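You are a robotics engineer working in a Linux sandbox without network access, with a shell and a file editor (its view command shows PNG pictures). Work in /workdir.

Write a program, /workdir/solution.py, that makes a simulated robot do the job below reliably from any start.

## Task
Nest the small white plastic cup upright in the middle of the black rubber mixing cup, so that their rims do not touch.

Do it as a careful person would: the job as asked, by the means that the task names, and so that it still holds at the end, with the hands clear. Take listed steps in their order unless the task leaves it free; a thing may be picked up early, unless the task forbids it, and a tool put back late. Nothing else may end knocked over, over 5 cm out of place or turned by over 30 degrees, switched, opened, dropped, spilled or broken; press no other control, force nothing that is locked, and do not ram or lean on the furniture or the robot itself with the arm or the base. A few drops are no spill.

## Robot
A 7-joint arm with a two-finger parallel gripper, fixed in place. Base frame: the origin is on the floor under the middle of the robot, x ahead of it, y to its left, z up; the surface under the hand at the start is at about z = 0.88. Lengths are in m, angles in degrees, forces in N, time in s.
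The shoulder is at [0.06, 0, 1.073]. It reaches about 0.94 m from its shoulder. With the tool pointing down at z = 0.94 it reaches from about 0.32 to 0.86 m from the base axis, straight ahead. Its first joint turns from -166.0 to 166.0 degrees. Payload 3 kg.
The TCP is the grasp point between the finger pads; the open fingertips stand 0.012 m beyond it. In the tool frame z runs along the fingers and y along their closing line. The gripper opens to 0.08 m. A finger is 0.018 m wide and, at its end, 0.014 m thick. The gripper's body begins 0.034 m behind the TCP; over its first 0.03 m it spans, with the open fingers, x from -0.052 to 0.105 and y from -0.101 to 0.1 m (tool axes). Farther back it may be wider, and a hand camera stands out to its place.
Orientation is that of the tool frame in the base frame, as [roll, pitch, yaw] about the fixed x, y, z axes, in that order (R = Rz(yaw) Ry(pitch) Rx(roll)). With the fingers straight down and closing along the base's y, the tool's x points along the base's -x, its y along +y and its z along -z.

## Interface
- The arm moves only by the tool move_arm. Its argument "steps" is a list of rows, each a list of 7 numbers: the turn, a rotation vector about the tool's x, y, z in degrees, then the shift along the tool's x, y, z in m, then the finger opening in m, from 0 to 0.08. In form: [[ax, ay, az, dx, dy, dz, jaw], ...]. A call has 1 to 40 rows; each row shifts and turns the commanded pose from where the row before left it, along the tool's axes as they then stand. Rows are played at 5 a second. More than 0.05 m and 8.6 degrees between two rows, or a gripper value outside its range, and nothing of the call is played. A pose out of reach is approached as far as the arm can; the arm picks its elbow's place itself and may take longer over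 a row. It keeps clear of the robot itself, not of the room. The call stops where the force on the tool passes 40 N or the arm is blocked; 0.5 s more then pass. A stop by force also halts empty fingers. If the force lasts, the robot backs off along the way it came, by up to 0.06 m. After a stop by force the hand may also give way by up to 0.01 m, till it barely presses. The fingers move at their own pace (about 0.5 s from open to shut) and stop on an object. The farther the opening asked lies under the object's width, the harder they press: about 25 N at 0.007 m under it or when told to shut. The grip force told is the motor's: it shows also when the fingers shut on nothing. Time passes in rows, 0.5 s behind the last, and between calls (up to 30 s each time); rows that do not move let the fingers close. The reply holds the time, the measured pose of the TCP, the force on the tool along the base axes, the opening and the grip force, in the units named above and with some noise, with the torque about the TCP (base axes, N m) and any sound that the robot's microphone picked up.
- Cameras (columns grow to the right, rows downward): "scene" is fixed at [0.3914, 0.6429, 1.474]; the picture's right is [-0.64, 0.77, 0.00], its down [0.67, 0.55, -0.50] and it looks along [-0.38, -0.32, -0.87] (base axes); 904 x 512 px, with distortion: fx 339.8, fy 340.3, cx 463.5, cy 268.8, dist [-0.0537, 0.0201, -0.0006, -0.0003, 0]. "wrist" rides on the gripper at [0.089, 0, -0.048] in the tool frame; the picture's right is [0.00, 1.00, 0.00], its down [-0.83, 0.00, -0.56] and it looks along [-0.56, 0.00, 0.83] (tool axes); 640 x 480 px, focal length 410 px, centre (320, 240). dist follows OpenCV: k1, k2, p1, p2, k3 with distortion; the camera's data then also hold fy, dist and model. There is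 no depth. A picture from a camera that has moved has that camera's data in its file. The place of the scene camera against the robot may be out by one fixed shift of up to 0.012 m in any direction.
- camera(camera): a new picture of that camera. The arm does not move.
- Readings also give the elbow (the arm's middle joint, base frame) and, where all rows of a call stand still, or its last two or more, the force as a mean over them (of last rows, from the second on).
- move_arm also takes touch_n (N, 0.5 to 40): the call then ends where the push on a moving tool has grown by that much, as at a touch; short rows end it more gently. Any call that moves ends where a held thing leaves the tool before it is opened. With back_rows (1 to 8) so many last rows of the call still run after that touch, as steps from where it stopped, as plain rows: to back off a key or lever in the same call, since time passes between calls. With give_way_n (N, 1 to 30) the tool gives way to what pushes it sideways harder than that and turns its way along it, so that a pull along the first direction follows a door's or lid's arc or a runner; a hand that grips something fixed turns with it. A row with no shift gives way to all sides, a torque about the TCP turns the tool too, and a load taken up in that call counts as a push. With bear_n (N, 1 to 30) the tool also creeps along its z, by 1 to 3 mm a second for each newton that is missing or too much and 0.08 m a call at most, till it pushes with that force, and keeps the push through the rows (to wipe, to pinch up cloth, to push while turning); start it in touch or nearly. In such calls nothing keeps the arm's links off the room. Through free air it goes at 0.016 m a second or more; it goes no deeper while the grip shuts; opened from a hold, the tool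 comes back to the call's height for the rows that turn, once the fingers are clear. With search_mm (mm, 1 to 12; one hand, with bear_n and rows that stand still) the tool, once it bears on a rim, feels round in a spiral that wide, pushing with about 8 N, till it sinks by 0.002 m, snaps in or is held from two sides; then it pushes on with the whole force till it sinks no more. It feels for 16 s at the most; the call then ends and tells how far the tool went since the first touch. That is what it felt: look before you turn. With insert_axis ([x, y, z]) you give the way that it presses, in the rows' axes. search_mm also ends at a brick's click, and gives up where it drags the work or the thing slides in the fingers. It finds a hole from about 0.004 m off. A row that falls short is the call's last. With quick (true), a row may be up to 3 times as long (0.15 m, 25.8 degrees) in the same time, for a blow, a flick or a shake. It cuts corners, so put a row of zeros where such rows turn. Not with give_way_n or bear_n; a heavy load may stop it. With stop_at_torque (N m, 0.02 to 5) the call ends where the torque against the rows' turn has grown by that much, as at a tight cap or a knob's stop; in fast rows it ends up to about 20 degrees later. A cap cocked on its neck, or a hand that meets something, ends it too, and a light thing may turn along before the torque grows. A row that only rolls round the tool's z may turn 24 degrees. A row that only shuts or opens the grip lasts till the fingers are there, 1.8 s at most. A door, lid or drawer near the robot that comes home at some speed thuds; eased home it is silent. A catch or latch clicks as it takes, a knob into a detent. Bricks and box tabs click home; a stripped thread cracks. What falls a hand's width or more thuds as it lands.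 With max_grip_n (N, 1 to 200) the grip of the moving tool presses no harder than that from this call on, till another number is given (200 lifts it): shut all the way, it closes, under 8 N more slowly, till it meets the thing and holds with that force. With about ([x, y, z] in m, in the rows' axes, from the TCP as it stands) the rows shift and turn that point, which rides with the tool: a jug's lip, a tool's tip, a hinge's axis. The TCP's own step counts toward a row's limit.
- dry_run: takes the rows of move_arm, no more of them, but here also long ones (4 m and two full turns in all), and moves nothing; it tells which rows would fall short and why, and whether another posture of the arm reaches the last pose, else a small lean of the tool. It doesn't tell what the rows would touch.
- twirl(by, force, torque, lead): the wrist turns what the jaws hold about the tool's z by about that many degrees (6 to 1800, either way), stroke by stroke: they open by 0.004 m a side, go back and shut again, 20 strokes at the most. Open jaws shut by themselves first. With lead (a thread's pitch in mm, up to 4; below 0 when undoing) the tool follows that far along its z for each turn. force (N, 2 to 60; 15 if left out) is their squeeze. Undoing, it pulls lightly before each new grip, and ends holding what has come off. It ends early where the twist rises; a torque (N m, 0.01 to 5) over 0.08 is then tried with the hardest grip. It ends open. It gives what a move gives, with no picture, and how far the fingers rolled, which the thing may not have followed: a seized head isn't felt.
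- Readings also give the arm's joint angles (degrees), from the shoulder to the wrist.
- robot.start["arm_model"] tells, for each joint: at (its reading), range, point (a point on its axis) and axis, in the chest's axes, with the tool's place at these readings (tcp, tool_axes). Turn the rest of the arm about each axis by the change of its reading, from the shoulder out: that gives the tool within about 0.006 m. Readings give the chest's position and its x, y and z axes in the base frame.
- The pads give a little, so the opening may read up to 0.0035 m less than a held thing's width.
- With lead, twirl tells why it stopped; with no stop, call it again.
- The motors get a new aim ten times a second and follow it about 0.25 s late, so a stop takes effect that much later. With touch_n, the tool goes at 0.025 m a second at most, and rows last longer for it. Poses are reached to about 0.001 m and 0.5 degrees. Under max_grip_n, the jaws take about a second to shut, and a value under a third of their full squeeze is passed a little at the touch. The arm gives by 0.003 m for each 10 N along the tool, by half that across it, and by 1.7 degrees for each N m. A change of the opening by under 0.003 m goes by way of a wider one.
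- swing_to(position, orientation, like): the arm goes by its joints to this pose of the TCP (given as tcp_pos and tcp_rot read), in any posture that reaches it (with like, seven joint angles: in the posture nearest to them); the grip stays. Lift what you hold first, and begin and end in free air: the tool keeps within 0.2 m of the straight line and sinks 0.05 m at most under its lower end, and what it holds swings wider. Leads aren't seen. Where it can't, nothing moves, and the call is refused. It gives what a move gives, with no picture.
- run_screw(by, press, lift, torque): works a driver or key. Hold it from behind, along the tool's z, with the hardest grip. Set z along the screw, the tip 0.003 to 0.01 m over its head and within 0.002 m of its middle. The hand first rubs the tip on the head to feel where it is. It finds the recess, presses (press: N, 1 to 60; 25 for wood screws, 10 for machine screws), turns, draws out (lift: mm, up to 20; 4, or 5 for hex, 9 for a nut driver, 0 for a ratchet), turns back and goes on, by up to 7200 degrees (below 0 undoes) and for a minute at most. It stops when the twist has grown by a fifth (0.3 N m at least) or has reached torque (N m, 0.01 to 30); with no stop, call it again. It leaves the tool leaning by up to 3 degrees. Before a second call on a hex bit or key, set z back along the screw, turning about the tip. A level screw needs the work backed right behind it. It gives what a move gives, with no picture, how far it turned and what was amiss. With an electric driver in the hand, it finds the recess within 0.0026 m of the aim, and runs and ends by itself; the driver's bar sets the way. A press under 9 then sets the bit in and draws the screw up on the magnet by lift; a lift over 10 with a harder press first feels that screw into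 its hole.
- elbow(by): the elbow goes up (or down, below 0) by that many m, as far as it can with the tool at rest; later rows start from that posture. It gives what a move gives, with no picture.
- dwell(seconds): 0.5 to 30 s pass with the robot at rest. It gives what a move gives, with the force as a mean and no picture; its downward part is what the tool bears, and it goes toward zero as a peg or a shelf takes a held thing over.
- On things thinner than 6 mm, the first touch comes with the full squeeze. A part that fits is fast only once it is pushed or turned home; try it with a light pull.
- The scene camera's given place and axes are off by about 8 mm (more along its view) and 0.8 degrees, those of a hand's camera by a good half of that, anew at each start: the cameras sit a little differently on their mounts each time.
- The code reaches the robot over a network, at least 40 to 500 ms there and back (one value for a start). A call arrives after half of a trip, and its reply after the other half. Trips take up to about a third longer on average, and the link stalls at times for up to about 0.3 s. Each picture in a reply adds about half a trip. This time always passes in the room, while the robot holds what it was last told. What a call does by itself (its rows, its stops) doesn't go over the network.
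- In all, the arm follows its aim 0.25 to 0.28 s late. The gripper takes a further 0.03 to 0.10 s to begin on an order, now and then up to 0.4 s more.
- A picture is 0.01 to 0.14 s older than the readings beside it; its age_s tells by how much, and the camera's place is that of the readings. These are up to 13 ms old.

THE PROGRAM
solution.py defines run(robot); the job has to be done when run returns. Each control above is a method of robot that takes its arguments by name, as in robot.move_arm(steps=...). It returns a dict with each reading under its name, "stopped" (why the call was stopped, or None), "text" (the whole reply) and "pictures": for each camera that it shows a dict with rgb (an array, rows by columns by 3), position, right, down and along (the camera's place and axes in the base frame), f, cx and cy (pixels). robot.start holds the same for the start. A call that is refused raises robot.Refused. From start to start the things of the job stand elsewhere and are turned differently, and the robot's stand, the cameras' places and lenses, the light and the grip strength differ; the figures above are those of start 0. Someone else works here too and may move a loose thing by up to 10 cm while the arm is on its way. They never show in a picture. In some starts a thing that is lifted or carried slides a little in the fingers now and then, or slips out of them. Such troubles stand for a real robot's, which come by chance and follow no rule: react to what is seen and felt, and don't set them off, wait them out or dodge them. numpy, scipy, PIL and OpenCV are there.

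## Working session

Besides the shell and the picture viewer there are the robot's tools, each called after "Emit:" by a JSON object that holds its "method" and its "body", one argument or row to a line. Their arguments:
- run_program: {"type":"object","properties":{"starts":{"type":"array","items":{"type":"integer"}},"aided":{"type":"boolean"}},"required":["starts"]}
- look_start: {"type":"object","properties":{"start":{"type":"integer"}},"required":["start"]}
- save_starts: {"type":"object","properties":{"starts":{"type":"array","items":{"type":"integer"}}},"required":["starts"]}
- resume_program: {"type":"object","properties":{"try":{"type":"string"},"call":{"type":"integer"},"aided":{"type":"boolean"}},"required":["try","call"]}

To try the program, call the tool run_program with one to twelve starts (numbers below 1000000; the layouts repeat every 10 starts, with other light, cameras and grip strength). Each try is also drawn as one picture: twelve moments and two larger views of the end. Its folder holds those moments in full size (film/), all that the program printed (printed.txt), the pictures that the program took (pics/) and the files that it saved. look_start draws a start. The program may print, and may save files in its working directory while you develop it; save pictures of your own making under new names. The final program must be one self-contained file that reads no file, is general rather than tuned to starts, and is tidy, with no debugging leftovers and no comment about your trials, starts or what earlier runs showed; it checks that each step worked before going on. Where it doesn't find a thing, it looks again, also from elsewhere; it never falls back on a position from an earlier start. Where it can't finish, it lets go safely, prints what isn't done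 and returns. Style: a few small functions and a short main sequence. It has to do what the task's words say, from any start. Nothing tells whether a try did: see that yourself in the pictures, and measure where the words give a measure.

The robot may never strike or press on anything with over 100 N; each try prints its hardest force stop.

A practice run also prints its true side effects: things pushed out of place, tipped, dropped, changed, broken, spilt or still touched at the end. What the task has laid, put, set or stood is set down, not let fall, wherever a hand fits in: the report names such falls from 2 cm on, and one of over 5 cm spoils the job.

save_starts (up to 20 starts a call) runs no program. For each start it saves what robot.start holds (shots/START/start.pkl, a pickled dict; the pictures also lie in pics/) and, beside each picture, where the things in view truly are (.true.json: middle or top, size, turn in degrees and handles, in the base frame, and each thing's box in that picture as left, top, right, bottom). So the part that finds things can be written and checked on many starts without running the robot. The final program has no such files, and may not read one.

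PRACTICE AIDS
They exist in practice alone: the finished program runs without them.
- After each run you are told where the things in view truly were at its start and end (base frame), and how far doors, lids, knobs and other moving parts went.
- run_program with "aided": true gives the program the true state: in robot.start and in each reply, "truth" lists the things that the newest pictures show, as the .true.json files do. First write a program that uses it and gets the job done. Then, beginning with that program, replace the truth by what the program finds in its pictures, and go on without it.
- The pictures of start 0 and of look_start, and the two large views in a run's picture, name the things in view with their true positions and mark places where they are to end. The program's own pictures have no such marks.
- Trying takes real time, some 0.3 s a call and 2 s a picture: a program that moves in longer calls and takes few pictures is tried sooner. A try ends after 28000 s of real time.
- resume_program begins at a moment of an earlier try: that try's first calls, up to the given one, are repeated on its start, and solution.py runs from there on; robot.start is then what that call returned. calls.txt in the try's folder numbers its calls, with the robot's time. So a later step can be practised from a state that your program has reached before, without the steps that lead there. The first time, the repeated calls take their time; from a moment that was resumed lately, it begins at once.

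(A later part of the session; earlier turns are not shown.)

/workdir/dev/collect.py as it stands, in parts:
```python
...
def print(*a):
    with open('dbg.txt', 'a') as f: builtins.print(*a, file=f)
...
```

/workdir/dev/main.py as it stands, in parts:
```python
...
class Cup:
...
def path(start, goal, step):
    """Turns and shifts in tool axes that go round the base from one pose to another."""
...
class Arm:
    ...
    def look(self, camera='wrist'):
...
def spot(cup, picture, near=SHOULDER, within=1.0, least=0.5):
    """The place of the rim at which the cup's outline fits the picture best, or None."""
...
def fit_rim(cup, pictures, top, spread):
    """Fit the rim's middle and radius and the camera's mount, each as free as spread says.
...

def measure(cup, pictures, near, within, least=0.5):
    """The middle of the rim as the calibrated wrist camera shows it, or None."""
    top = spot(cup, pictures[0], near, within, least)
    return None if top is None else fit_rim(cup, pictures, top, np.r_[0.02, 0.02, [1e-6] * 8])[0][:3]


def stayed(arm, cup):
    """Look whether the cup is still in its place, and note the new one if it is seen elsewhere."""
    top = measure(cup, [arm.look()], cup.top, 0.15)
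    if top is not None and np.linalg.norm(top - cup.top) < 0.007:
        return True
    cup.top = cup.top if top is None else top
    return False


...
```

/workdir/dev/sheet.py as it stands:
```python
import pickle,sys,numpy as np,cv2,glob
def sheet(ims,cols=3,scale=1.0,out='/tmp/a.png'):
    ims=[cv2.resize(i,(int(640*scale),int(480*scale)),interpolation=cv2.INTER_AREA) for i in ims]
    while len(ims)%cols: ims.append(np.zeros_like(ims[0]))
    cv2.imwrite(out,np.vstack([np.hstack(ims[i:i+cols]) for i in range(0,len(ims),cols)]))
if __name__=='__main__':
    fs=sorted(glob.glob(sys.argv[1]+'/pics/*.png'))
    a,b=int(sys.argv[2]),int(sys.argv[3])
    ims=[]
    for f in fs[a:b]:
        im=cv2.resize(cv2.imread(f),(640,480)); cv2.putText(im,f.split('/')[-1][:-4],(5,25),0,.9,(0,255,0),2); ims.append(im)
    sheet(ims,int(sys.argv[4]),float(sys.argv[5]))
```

```bash
cd /workdir; cat dev/shim.py; cat dev/brief.py; cat dev/show.py; ls runs | tail -20; python dev/brief.py runs/015_start15
```

```text
# ======== development shim ========
import pickle as _pk, time as _time
_run = run
_LOG = []
def _dbg(*a):
    with open('dbg.txt', 'a') as f: print(*a, file=f)
def _r(v, n=4):
    return None if v is None else np.round(v, n).tolist()
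class _Spy:
    def __init__(s, robot): s.r = robot; s.start = robot.start; s.Refused = robot.Refused; s.last = robot.start; s.n = 0; s.T = None
    def truth(s, r):
        T = [(t['name'][0], t['centre'], t['tilt'], t['yaw']) for t in r.get('truth', []) if t['name'] in ('plastic cup', 'rubber mixing cup')]
        if T and T != s.T: _dbg('   TRUE', T); s.T = T
    def move_arm(s, **k):
        s.n += 1; r = s.last = s.r.move_arm(**k)
        if not np.any(np.array(k['steps'])[:, :6]): _dbg(s.n, 'jaw', round(k['steps'][-1][6], 4), r['gripper_width'], r['stopped'])
        return r
    def camera(s, **k):
        s.n += 1; r = s.r.camera(**k); _LOG.append((s.n, {k: v for k, v in r.items()}, s.last)); s.truth(r); return r
def _wrap(name, show):
    f = globals()[name]
    def g(*a, **k):
        v = f(*a, **k); _dbg(_spy.n, name, show(v, *a)); return v
    globals()[name] = g
_wrap('spot', lambda v, c, *a: (c.name, _r(v)))
_wrap('fit_rim', lambda v, c, p, *a: (c.name, len(p), _r(v[0][:4]), _r(v[0][4:] * 1e3, 1), round(v[1], 2)))
_wrap('best_hold', lambda v, c, p: (c.name, p, round(v[0], 2), v[1], _r(v[2].apply(UP), 2)))
_wrap('tall_things', lambda v, *a: len(v))
_move = Arm.move
def _m(s, p, R, step=0.04, **g):
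    v = _move(s, p, R, step, **g); st = s.state
    _dbg(_spy.n, 'move', _r(p), 'err', _r((s.pose[0] - p) * 1e3, 1), round(np.degrees((s.pose[1].inv() * R).magnitude()), 1), 'j4', st['joint angles'][3], 'j7', st['joint angles'][6], 'w', st['gripper_width'], 't', st['clock'], (st['stopped'] or '')[:60])
    return v
Arm.move = _m
def run(robot):
    global _spy
    _spy = _Spy(robot)
    try: _run(_spy)
    finally: _pk.dump(_LOG, open('log.pkl', 'wb'))
import sys,re,numpy as np
for d in sys.argv[1:]:
    print('==',d); T={}
    for l in open(d+'/dbg.txt'):
        l=l.strip().replace('np.float64','')
        if l.startswith('TRUE'):
            for n,c,t,y in eval(l[5:]):
                if c[2]<.925 and (n not in T or np.linalg.norm(np.subtract(c,T[n]))>.0015 or t>0): print('   true',n,c,t,y);T[n]=c
                elif c[2]>=.925 and n=='p' and t>2: print('   held tilt',t)
        elif ' move ' in l:
            e=eval(re.search(r'err (\[[^\]]*\])',l)[1]);j4=float(re.search(r'j4 (\S+)',l)[1])
            if j4<44 or max(map(abs,e))>4 and not (11<e[2]<15 and 'force' in l): print('  ',l[:150].replace(', ',','))
        elif 'None)' in l and 'spot' in l and 'white' not in l: print('  ',l)
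        elif 'fit_rim' in l and ', 6, ' in l: print('  ',l.replace(', ',',').replace('fit_rim ',''))
        elif 'best_hold' in l: last=l
        elif 'jaw 0.024' in l: print('  ',last.replace(', ',','))
import sys,pickle,cv2,numpy as np
sys.path.insert(0,'dev')
from sheet import sheet
L=pickle.load(open(sys.argv[1]+'/log.pkl','rb'));ims=[]
for n,r,m in L:
    if str(n) in sys.argv[4:]:
        im=cv2.resize(list(r['pictures'].values())[0]['rgb'][...,::-1].copy(),(640,480));cv2.putText(im,str(n),(5,25),0,.9,(0,255,0),2);ims.append(im)
sheet(ims,int(sys.argv[2]),float(sys.argv[3]))
007_start9
008_start3
009_start3
010_start3
011_start3
012_start3
013_start0
013_start3
014_start2
014_start6
014_start8
014_start9
015_start1
015_start11
015_start15
015_start18
015_start19
015_start4
015_start5
015_start7
== runs/015_start15
   true p [0.168, 0.759, 0.914] 0 -82.0
   true r [0.636, 0.245, 0.92] 0 54.0
   14 ('black cup',6,[0.6357,0.2463,0.9579,0.0614],[0.1,1.6,2.1,4.2,-6.3,4.7],(0.99))
   27 ('white cup',6,[0.1674,0.7605,0.9448,0.0372],[0.2,1.0,1.4,6.1,-6.0,7.1],(1.0))
   true p [0.114, 0.822, 0.914] 0 -85.0
   48 ('black cup',6,[0.6359,0.2464,0.9574,0.0615],[-0.3,1.6,1.9,4.1,-6.8,4.0],(0.99))
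   62 ('white cup',6,[0.1129,0.8236,0.9456,0.0373],[-0.5,1.0,0.1,6.7,-7.6,5.6],(0.94))
   62 best_hold ('white cup',-16,(0.35),135,[-0.18,0.21,-0.96])
   75 move [0.6099,0.3073,1.2216] err [-0.3,0.1,-6.5] 0.3 j4 77.9 j7 100.9 w 0.0279 t 157.2
   120 ('black cup',6,[0.6356,0.2463,0.9581,0.0615],[0.5,1.2,1.6,5.5,-5.0,7.2],(0.97))
   134 ('white cup',6,[0.1131,0.8242,0.945,0.0374],[-0.5,1.3,0.2,5.5,-7.5,5.0],(0.96))
   134 best_hold ('white cup',-16,(0.55),135,[-0.18,0.21,-0.96])
   true p [0.635, 0.245, 0.918] 0 76.0
   175 ('black cup',6,[0.6357,0.2463,0.958,0.0613],[-0.2,1.7,2.5,4.3,-6.6,6.1],(0.93))
   175 ('white cup',6,[0.6346,0.2464,0.949,0.0374],[-0.2,1.7,2.5,4.3,-6.6,6.1],(1.0))
```

```bash
cd /workdir; awk '$1>=62 && $1<=160' runs/015_start15/dbg.txt | grep -v jaw | sed 's/np.float64//g; s/, /,/g' | cut -c1-170 | sed -n 1,110p
```

```text
62 spot ('white cup',[0.1167,0.8255,0.9448])
62 fit_rim ('white cup',6,[0.1129,0.8236,0.9456,0.0373],[-0.5,1.0,0.1,6.7,-7.6,5.6],(0.94))
62 tall_things 347
62 tall_things 40
62 best_hold ('white cup',-10,(0.85),135,[-0.11,0.2,-0.97])
62 best_hold ('white cup',-10,(0.0),270,[0.07,-0.16,-0.98])
62 best_hold ('white cup',-16,(0.35),135,[-0.18,0.21,-0.96])
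62 best_hold ('white cup',-16,(0.0),270,[0.11,-0.25,-0.96])
62 best_hold ('white cup',0,(1.57),75,[0.01,0.21,-0.98])
62 best_hold ('white cup',0,(0.0),270,[0.0,-0.0,-1.0])
62 best_hold ('white cup',-16,(0.35),135,[-0.18,0.21,-0.96])
63 move [0.1111,0.7612,1.18] err [1.0,1.4,-0.8] 0.2 j4 52.5 j7 -39.7 w 0.0001 t 126.8 
65 move [0.1151,0.8211,0.9931] err [-0.4,-0.3,-1.1] 0.2 j4 50.0 j7 -41.4 w 0.0001 t 136.5 
66 spot ('white cup',[0.1109,0.8216,0.9456])
66 fit_rim ('white cup',1,[0.1135,0.8232,0.9456,0.0373],[-0.5,1.0,0.1,6.7,-7.6,5.6],(0.88))
67 move [0.1151,0.8211,0.9691] err [0.2,-0.1,-0.2] 0.2 j4 51.9 j7 -41.5 w 0.0001 t 138.8 
68 spot ('white cup',[0.1189,0.8256,0.9456])
68 fit_rim ('white cup',1,[0.1131,0.8241,0.9456,0.0373],[-0.5,1.0,0.1,6.7,-7.6,5.6],(0.88))
69 move [0.1151,0.8211,0.9431] err [0.1,-0.1,-0.3] 0.1 j4 53.6 j7 -41.5 w 0.0001 t 141.6 
72 best_hold ('white cup',-16,(0.0),270,[0.11,-0.25,-0.96])
73 move [0.1147,0.8131,1.03] err [-0.1,-0.1,0.4] 0.0 j4 50.6 j7 -41.0 w 0.0277 t 148.5 
74 move [0.111,0.7591,1.18] err [0.0,-2.0,1.4] 0.0 j4 55.2 j7 -39.8 w 0.0277 t 151.0 
75 move [0.6099,0.3073,1.2216] err [-0.3,0.1,-6.5] 0.3 j4 77.9 j7 100.9 w 0.0279 t 157.2 
76 spot ('black cup',[0.6379,0.2464,0.9574])
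76 fit_rim ('black cup',1,[0.6356,0.2464,0.9574,0.0615],[-0.5,1.0,0.1,6.7,-7.6,5.6],(1.0))
77 move [0.6346,0.2494,1.0571] err [-0.4,0.2,3.0] 0.3 j4 101.3 j7 100.6 w 0.0279 t 165.5 
78 spot ('black cup',[0.6395,0.2396,0.9574])
78 fit_rim ('black cup',1,[0.6351,0.2465,0.9574,0.0615],[-0.5,1.0,0.1,6.7,-7.6,5.6],(0.73))
79 move [0.6346,0.2494,1.0321] err [0.8,0.9,-0.1] 0.3 j4 102.9 j7 101.6 w 0.0279 t 168.1 
80 spot ('black cup',[0.6379,0.2324,0.9574])
80 fit_rim ('black cup',1,[0.6352,0.2459,0.9574,0.0615],[-0.5,1.0,0.1,6.7,-7.6,5.6],(0.48))
81 move [0.6346,0.2494,1.0121] err [-0.1,-0.0,-0.4] 0.4 j4 104.9 j7 102.8 w 0.0279 t 170.2 
82 spot ('black cup',[0.6379,0.2564,0.9574])
82 fit_rim ('black cup',1,[0.6352,0.2537,0.9574,0.0615],[-0.5,1.0,0.1,6.7,-7.6,5.6],(0.11))
82 best_hold ('white cup',-16,(0.0),270,[0.11,-0.25,-0.96])
83 move [0.6345,0.2494,1.03] err [-0.1,0.7,-0.2] 0.0 j4 103.6 j7 102.2 w 0.0279 t 172.0 
84 move [0.6344,0.2501,1.18] err [-0.7,-2.7,0.6] 0.0 j4 87.5 j7 97.0 w 0.0279 t 174.4 
85 move [0.6085,0.3143,1.2216] err [1.1,0.1,2.1] 0.4 j4 75.2 j7 100.7 w 0.0279 t 176.1 
86 spot ('black cup',[0.6399,0.2504,0.9574])
86 fit_rim ('black cup',1,[0.6355,0.2463,0.9574,0.0615],[-0.5,1.0,0.1,6.7,-7.6,5.6],(0.96))
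86 best_hold ('white cup',-16,(0.0),270,[0.11,-0.25,-0.96])
87 move [0.6094,0.3072,1.2216] err [-0.8,0.4,-0.2] 0.4 j4 76.7 j7 100.4 w 0.0279 t 177.6 
88 spot ('black cup',[0.6395,0.2443,0.9574])
88 fit_rim ('black cup',1,[0.6358,0.2462,0.9574,0.0615],[-0.5,1.0,0.1,6.7,-7.6,5.6],(1.0))
89 move [0.6342,0.2493,1.0571] err [0.0,0.6,-3.1] 0.2 j4 101.6 j7 101.2 w 0.0279 t 186.1 
90 spot ('black cup',[0.6399,0.2411,0.9574])
90 fit_rim ('black cup',1,[0.6352,0.2461,0.9574,0.0615],[-0.5,1.0,0.1,6.7,-7.6,5.6],(0.57))
91 move [0.6342,0.2493,1.0321] err [0.2,-0.5,1.0] 0.2 j4 103.3 j7 101.9 w 0.0279 t 188.4 
92 spot ('black cup',[0.6415,0.2343,0.9574])
92 fit_rim ('black cup',1,[0.6352,0.2456,0.9574,0.0615],[-0.5,1.0,0.1,6.7,-7.6,5.6],(0.4))
93 move [0.6342,0.2493,1.0121] err [-0.7,1.1,0.1] 0.4 j4 105.0 j7 102.6 w 0.0279 t 190.8 
94 spot ('black cup',[0.6375,0.2563,0.9574])
94 fit_rim ('black cup',1,[0.6354,0.2539,0.9574,0.0615],[-0.5,1.0,0.1,6.7,-7.6,5.6],(0.09))
94 best_hold ('white cup',-16,(0.0),270,[0.11,-0.25,-0.96])
95 move [0.6335,0.2504,1.03] err [-0.5,-0.4,0.4] 0.0 j4 103.9 j7 102.0 w 0.0279 t 192.5 
96 move [0.633,0.25,1.18] err [0.2,-0.3,-0.6] 0.0 j4 87.5 j7 97.1 w 0.0279 t 194.7 
97 move [0.6086,0.3144,1.2216] err [1.0,0.9,0.4] 0.1 j4 75.0 j7 100.7 w 0.0279 t 196.4 
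98 spot ('black cup',[0.6414,0.2519,0.9574])
98 fit_rim ('black cup',1,[0.6357,0.2463,0.9574,0.0615],[-0.5,1.0,0.1,6.7,-7.6,5.6],(1.0))
99 move [0.111,0.7592,1.18] err [-2.9,-2.4,-3.4] 0.4 j4 56.0 j7 -39.0 w 0.0279 t 202.9 
100 move [0.1151,0.8191,1.0129] err [1.6,2.6,1.0] 0.7 j4 47.5 j7 -41.2 w 0.0279 t 211.1 
101 move [0.1152,0.8211,0.9549] err [-0.5,-0.1,0.1] 0.4 j4 51.7 j7 -41.1 w 0.0279 t 215.2 
102 move [0.1152,0.8211,0.9309] err [-0.8,0.2,12.6] 0.2 j4 53.2 j7 -41.1 w 0.0279 t 217.8 stopped in row 10: the force on the tool changed by as much 
104 move [0.1139,0.8133,1.03] err [1.6,-0.7,0.2] 0.0 j4 50.8 j7 -40.8 w 0.0002 t 223.5 
105 move [0.1118,0.7587,1.18] err [-1.2,-0.4,-0.5] 0.0 j4 54.9 j7 -39.7 w 0.0002 t 225.9 
107 move [0.5739,0.2223,1.2689] err [1.0,-0.1,-1.5] 0.2 j4 101.0 j7 77.2 w 0.0002 t 232.6 
108 spot ('black cup',[0.6358,0.2451,0.9574])
109 move [0.585,0.2537,1.1618] err [-0.3,0.3,1.1] 0.5 j4 109.6 j7 -68.2 w 0.0002 t 238.7 
110 spot ('black cup',[0.6356,0.2464,0.9574])
111 move [0.5148,0.2187,1.2488] err [0.0,0.4,-3.6] 0.4 j4 113.6 j7 -72.8 w 0.0002 t 240.6 
112 spot ('black cup',[0.6318,0.2427,0.9574])
113 move [0.5846,0.1957,1.2486] err [0.2,-1.4,0.9] 0.5 j4 105.0 j7 -82.8 w 0.0002 t 242.3 
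114 spot ('black cup',[0.6348,0.2455,0.9574])
115 move [0.6058,0.2028,1.1618] err [-0.2,0.4,2.0] 0.5 j4 109.9 j7 67.8 w 0.0002 t 248.2 
116 spot ('black cup',[0.636,0.2451,0.9574])
117 move [0.5324,0.1771,1.2488] err [-1.2,0.2,2.2] 0.4 j4 112.9 j7 70.1 w 0.0002 t 250.0 
118 spot ('black cup',[0.6324,0.246,0.9574])
119 move [0.5658,0.2444,1.2486] err [-1.0,1.2,0.0] 0.2 j4 104.6 j7 81.8 w 0.0002 t 251.7 
120 spot ('black cup',[0.6356,0.2452,0.9574])
120 fit_rim ('black cup',6,[0.6356,0.2463,0.9581,0.0615],[0.5,1.2,1.6,5.5,-5.0,7.2],(0.97))
120 tall_things 0
120 tall_things 0
120 spot ('white cup',None)
121 move [0.1043,0.7217,1.257] err [-0.3,0.9,-3.6] 0.3 j4 55.5 j7 90.4 w 0.0002 t 258.8 
122 spot ('white cup',[0.1147,0.8267,0.9456])
123 move [0.0836,0.7712,1.1499] err [2.5,-2.8,0.7] 0.3 j4 54.0 j7 -69.0 w 0.0002 t 264.8 
124 spot ('white cup',[0.1132,0.8242,0.9456])
125 move [0.0822,0.6719,1.2369] err [-2.3,1.5,-0.4] 0.5 j4 75.6 j7 -68.9 w 0.0002 t 266.9 
126 spot ('white cup',[0.1165,0.8235,0.9456])
127 move [0.1344,0.7342,1.2367] err [1.1,-0.7,3.0] 0.6 j4 52.5 j7 -77.3 w 0.0002 t 268.8 
128 spot ('white cup',[0.1155,0.8255,0.9456])
129 move [0.1391,0.7684,1.1499] err [0.7,-0.3,-1.4] 0.4 j4 53.5 j7 84.2 w 0.0002 t 274.7 
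130 spot ('white cup',[0.113,0.824,0.9456])
131 move [0.1242,0.669,1.2369] err [0.7,-1.6,1.3] 0.3 j4 78.7 j7 81.7 w 0.0002 t 276.8 
132 spot ('white cup',[0.113,0.822,0.9456])
133 move [0.0835,0.7379,1.2367] err [-0.2,0.4,-1.7] 0.2 j4 54.1 j7 93.4 w 0.0002 t 278.7 
134 spot ('white cup',[0.117,0.826,0.9456])
134 fit_rim ('white cup',6,[0.1131,0.8242,0.945,0.0374],[-0.5,1.3,0.2,5.5,-7.5,5.0],(0.96))
134 tall_things 1442
134 tall_things 865
134 best_hold ('white cup',-10,(0.99),135,[-0.11,0.2,-0.97])
134 best_hold ('white cup',-10,(0.0),270,[0.07,-0.16,-0.98])
134 best_hold ('white cup',-16,(0.55),135,[-0.18,0.21,-0.96])
134 best_hold ('white cup',-16,(0.0),270,[0.11,-0.25,-0.96])
134 best_hold ('white cup',0,(1.71),60,[0.01,0.21,-0.98])
134 best_hold ('white cup',0,(0.0),270,[0.0,-0.0,-1.0])
134 best_hold ('white cup',-16,(0.55),135,[-0.18,0.21,-0.96])
135 move [0.1111,0.7599,1.18] err [-0.7,0.7,1.0] 0.3 j4 53.3 j7 -37.0 w 0.0002 t 285.1 
137 move [0.1153,0.8218,0.9925] err [0.4,-1.3,0.5] 0.4 j4 48.7 j7 -38.6 w 0.0002 t 294.9 
138 spot ('white cup',[0.1111,0.8262,0.945])
```

```bash
cd /workdir; python dev/show.py runs/015_start15 3 0.7 76 78 80 82 90 94; awk '$1>=138' runs/015_start15/dbg.txt | grep -v jaw | sed 's/np.float64//g; s/, /,/g' | cut -c1-150 | grep -E "black|TRUE" | head -20
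```

```text
   TRUE [('p',[0.168,0.759,0.914],0,-82.0),('r',[0.636,0.245,0.92],0,54.0)]
   TRUE [('p',[0.114,0.822,0.914],0,-85.0),('r',[0.636,0.245,0.92],0,54.0)]
   TRUE [('p',[0.61,0.306,1.186],0,76.0),('r',[0.636,0.245,0.92],0,54.0)]
   TRUE [('p',[0.635,0.248,1.031],0,76.0),('r',[0.636,0.245,0.92],0,54.0)]
   TRUE [('p',[0.636,0.248,1.003],1,76.0),('r',[0.636,0.245,0.92],0,54.0)]
   TRUE [('p',[0.635,0.247,0.983],1,76.0),('r',[0.636,0.245,0.92],0,54.0)]
   TRUE [('p',[0.611,0.313,1.195],1,77.0),('r',[0.636,0.245,0.92],0,54.0)]
   TRUE [('p',[0.609,0.306,1.193],1,77.0),('r',[0.636,0.245,0.92],0,54.0)]
   TRUE [('p',[0.635,0.248,1.025],1,76.0),('r',[0.636,0.245,0.92],0,54.0)]
   TRUE [('p',[0.635,0.247,1.004],1,76.0),('r',[0.636,0.245,0.92],0,54.0)]
   TRUE [('p',[0.635,0.249,0.983],0,76.0),('r',[0.636,0.245,0.92],0,54.0)]
   TRUE [('p',[0.61,0.313,1.193],1,77.0),('r',[0.636,0.245,0.92],0,54.0)]
   TRUE [('p',[0.114,0.823,0.914],0,-86.0),('r',[0.636,0.245,0.92],0,54.0)]
   TRUE [('p',[0.609,0.304,1.196],2,76.0),('r',[0.636,0.245,0.92],0,54.0)]
148 spot ('black cup',[0.6396,0.2423,0.9581])
148 fit_rim ('black cup',1,[0.6358,0.2464,0.9581,0.0615],[-0.5,1.3,0.2,5.5,-7.5,5.0],(1.0))
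   TRUE [('p',[0.636,0.246,1.026],2,76.0),('r',[0.636,0.245,0.92],0,54.0)]
150 spot ('black cup',[0.6396,0.2383,0.9581])
150 fit_rim ('black cup',1,[0.6355,0.2462,0.9581,0.0615],[-0.5,1.3,0.2,5.5,-7.5,5.0],(0.75))
   TRUE [('p',[0.634,0.248,1.003],2,76.0),('r',[0.636,0.245,0.92],0,54.0)]
```

View /tmp/a.png

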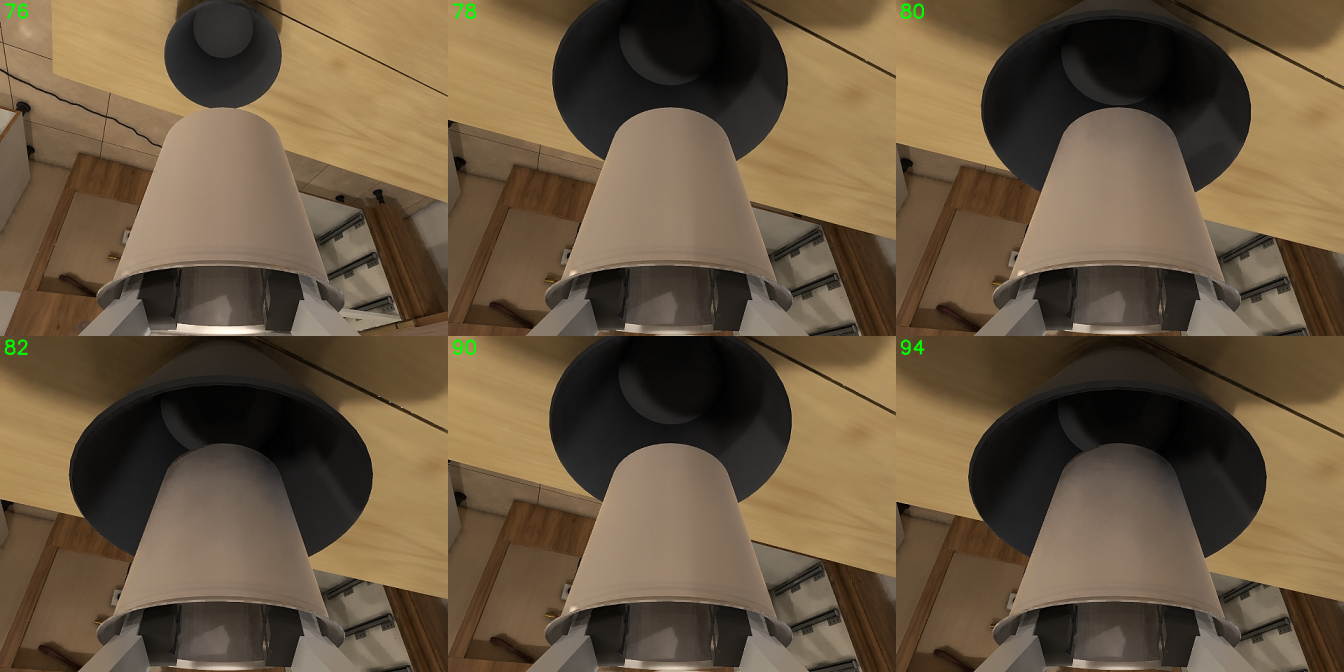

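```bash
cd /workdir; for d in runs/015_start{1,4,5,7,11,18,19}; do python dev/brief.py $d | cut -c1-130 | grep -v "cup',6"; cat $d/printed.txt | head -5; done; grep -h "fit_rim.*, 1, " runs/01[345]_*/dbg.txt | sed 's/np.float64//' | awk -F'[()]' '{print $3}' | sort -n | head -20 | tr '\n' ' '
```

```text
== runs/015_start1
   true p [0.18, 0.686, 0.914] 0 -5.0
   true r [0.791, 0.189, 0.92] 0 -124.0
   true p [0.238, 0.702, 0.914] 0 -9.0
   62 best_hold ('white cup',-10,(0.0),270,[0.17,-0.04,-0.98])
   true p [0.791, 0.19, 0.918] 0 -69.0
Trouble: the white cup is not where it was, or something is in the way.
Done: the cups are nested, 1.1 mm off centre.
== runs/015_start4
   true p [0.233, 0.697, 0.914] 0 173.0
   true r [0.664, 0.127, 0.92] 0 -91.0
   22 move [0.2511,0.6498,1.1503] err [1.0,4.3,-0.7] 0.3 j4 88.5 j7 73.3 w 0.0001 t 41.9
   27 best_hold ('white cup',-10,(0.02),255,[0.17,0.0,-0.98])
   true p [0.664, 0.13, 0.918] 0 94.0
Done: the cups are nested, 2.5 mm off centre.
== runs/015_start5
   true p [0.168, 0.759, 0.914] 0 -82.0
   true r [0.636, 0.245, 0.92] 0 54.0
   27 best_hold ('white cup',-10,(0.18),90,[-0.17,0.02,-0.98])
   true p [0.638, 0.247, 0.918] 0 44.0
Done: the cups are nested, 2.4 mm off centre.
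== runs/015_start7
   true p [0.158, 0.704, 0.914] 0 -161.0
   true r [0.756, 0.113, 0.92] 0 -86.0
   27 best_hold ('white cup',-10,(0.02),255,[0.17,0.02,-0.98])
   39 move [0.7326,0.0815,1.2278] err [-2.8,-0.9,4.8] 0.6 j4 72.4 j7 -48.8 w 0.027 t 76.8
   true p [0.757, 0.114, 0.918] 0 -114.0
Done: the cups are nested, 1.3 mm off centre.
== runs/015_start11
   true p [0.18, 0.686, 0.914] 0 -5.0
   true r [0.791, 0.189, 0.92] 0 -124.0
   true p [0.271, 0.674, 0.914] 0 -5.0
   63 best_hold ('white cup',-10,(0.49),270,[0.17,-0.05,-0.98])
   true p [0.791, 0.188, 0.918] 0 -48.0
Trouble: the white cup is not where it was, or something is in the way.
Done: the cups are nested, 1.4 mm off centre.
== runs/015_start18
   true p [0.201, 0.741, 0.914] 0 -79.0
   true r [0.82, 0.244, 0.92] 0 -131.0
   16 move [0.1626,0.6885,1.1503] err [-2.6,-5.5,1.0] 0.3 j4 85.0 j7 -67.2 w 0.0 t 33.0
   true p [0.133, 0.773, 0.914] 0 -81.0
   61 best_hold ('white cup',-10,(0.34),165,[-0.03,0.17,-0.98])
   true p [0.82, 0.242, 0.918] 0 152.0
Trouble: the white cup is not where it was, or something is in the way.
Done: the cups are nested, 2.1 mm off centre.
== runs/015_start19
   true p [0.666, 0.308, 0.914] 0 119.0
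   true r [0.547, -0.206, 0.92] 0 -110.0
   27 best_hold ('white cup',-10,(0.17),270,[0.08,-0.15,-0.98])
   true p [0.547, -0.205, 0.918] 0 -66.0
Done: the cups are nested, 0.7 mm off centre.
0.08 0.09 0.09 0.11 0.3 0.3 0.31 0.36 0.36 0.37 0.37 0.38 0.39 0.4 0.42 0.44 0.45 0.47 0.47 0.48 
```

```bash
cd /workdir; cp dev/main.py dev/main_v1.py
python - <<'E'
s=open('dev/main.py').read()
old=s[s.index("def measure("):s.index("def stayed(")]
new='''def measure(cup, pictures, near, within, least=0.5):
    """The middle of the rim as the calibrated wrist camera shows it, or None."""
    top = spot(cup, pictures[0], near, within, least)
    if top is None:
        return None
    expected = np.r_[near[:2], top[2]]
    guesses = [expected, top] if np.linalg.norm(top - expected) < 0.025 else [top]
    fits = [fit_rim(cup, pictures, guess, np.r_[0.02, 0.02, [1e-6] * 8]) for guess in guesses]
    return max(fits, key=lambda fit: fit[1])[0][:3]


'''
open('dev/main.py','w').write(s.replace(old,new))
E
cat > dev/t_stay.py <<'E'
import sys,re,pickle,numpy as np,glob
sys.path.insert(0,'dev')
import main as M, main_v1 as V
from multiprocessing import Pool
class R:
    def __init__(s,r): s.r=r; s.start=r
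    def camera(s,**k): return s.r
def job(d):
    L={n:(r,m) for n,r,m in pickle.load(open(d+'/log.pkl','rb'))}
    cups={};out=[]
    for l in open(d+'/dbg.txt'):
        l=l.replace('np.float64','')
        if ' fit_rim ' not in l: continue
        n=int(l.split()[0]);name,k,v,mount,share=eval(l.split('fit_rim')[1])
        if k==6 and share>.6 and not (name[0]=='w' and v[2]>.9475 and cups.get('b') and np.hypot(*np.subtract(v,cups['b'])[:2])<.02): cups[name[0]]=v
        if k!=1: continue
        r,m=L[n];res=[]
        for X in (V,M):
            a=X.Arm(R(r));a.state=m;a.mount[:]=np.array(mount)/1e3;a.origin=a.pose if m['gripper_width']>.02 else None
            c=cups[name[0]]
            cup=X.Cup(name,c[3],.026 if name[0]=='w' else .039,c[2]-.88,X.PALE if name[0]=='w' else X.DARK,(4.1,6) if name[0]=='w' else (0,4.45),top=np.array(c[:3]))
            t=X.measure(cup,[a.look()],cup.top,.15)
            res.append(None if t is None else round(float(np.linalg.norm(t-cup.top))*1e3,1))
        out.append((d[5:],n,name[0],round(m['tcp_pos'][2],3),share,res))
    return out
if __name__=='__main__':
    A=sum(Pool(4).map(job,sys.argv[1:]),[])
    print(len(A))
    for a in A:
        if a[4]<.4 or any(x is None or x>2 for x in a[5]): print(a)
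E
time python dev/t_stay.py runs/01[345]_*
```

```text
106
('013_start3', 30, 'w', 0.989, 1.0, [62.9, 62.9])
('013_start3', 80, 'b', 1.01, 0.36, [1.9, 1.9])
('013_start3', 103, 'w', 0.996, 0.08, [None, None])
('013_start3', 123, 'w', 0.995, 0.09, [None, None])
('013_start3', 143, 'w', 0.995, 0.51, [None, None])
('013_start3', 145, 'w', 0.972, 0.42, [None, None])
('014_start2', 30, 'w', 0.994, 0.44, [57.5, 57.5])
('014_start6', 33, 'w', 0.969, 0.56, [2.2, 2.2])
('014_start6', 46, 'b', 1.032, 0.37, [0.8, 0.8])
('014_start6', 48, 'b', 1.012, 0.3, [1.1, 1.1])
('015_start1', 30, 'w', 0.994, 0.81, [60.5, 60.5])
('015_start1', 82, 'b', 1.012, 0.39, [0.5, 0.5])
('015_start11', 31, 'w', 0.991, 1.0, [93.9, 93.9])
('015_start11', 79, 'b', 1.056, 0.36, [2.1, 2.1])
('015_start11', 81, 'b', 1.032, 0.31, [2.0, 2.0])
('015_start11', 83, 'b', 1.013, 0.3, [2.0, 1.8])
('015_start15', 31, 'w', 0.995, 0.73, [83.8, 83.8])
('015_start15', 82, 'b', 1.012, 0.11, [7.3, 0.9])
('015_start15', 94, 'b', 1.012, 0.09, [7.5, 0.8])
('015_start18', 30, 'w', 0.996, 1.0, [75.9, 75.9])
('015_start4', 47, 'b', 1.011, 0.37, [0.3, 0.3])
('015_start7', 30, 'w', 0.993, 0.83, [2.7, 2.7])
('015_start7', 32, 'w', 0.969, 0.76, [2.2, 2.2])
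('015_start7', 46, 'b', 1.011, 0.38, [0.7, 0.6])
real	0m13.455s
user	0m24.587s
sys	0m1.588s
```

```bash
cd /workdir; cat dev/main.py dev/shim.py > solution.py
```

```text
(no output)
```

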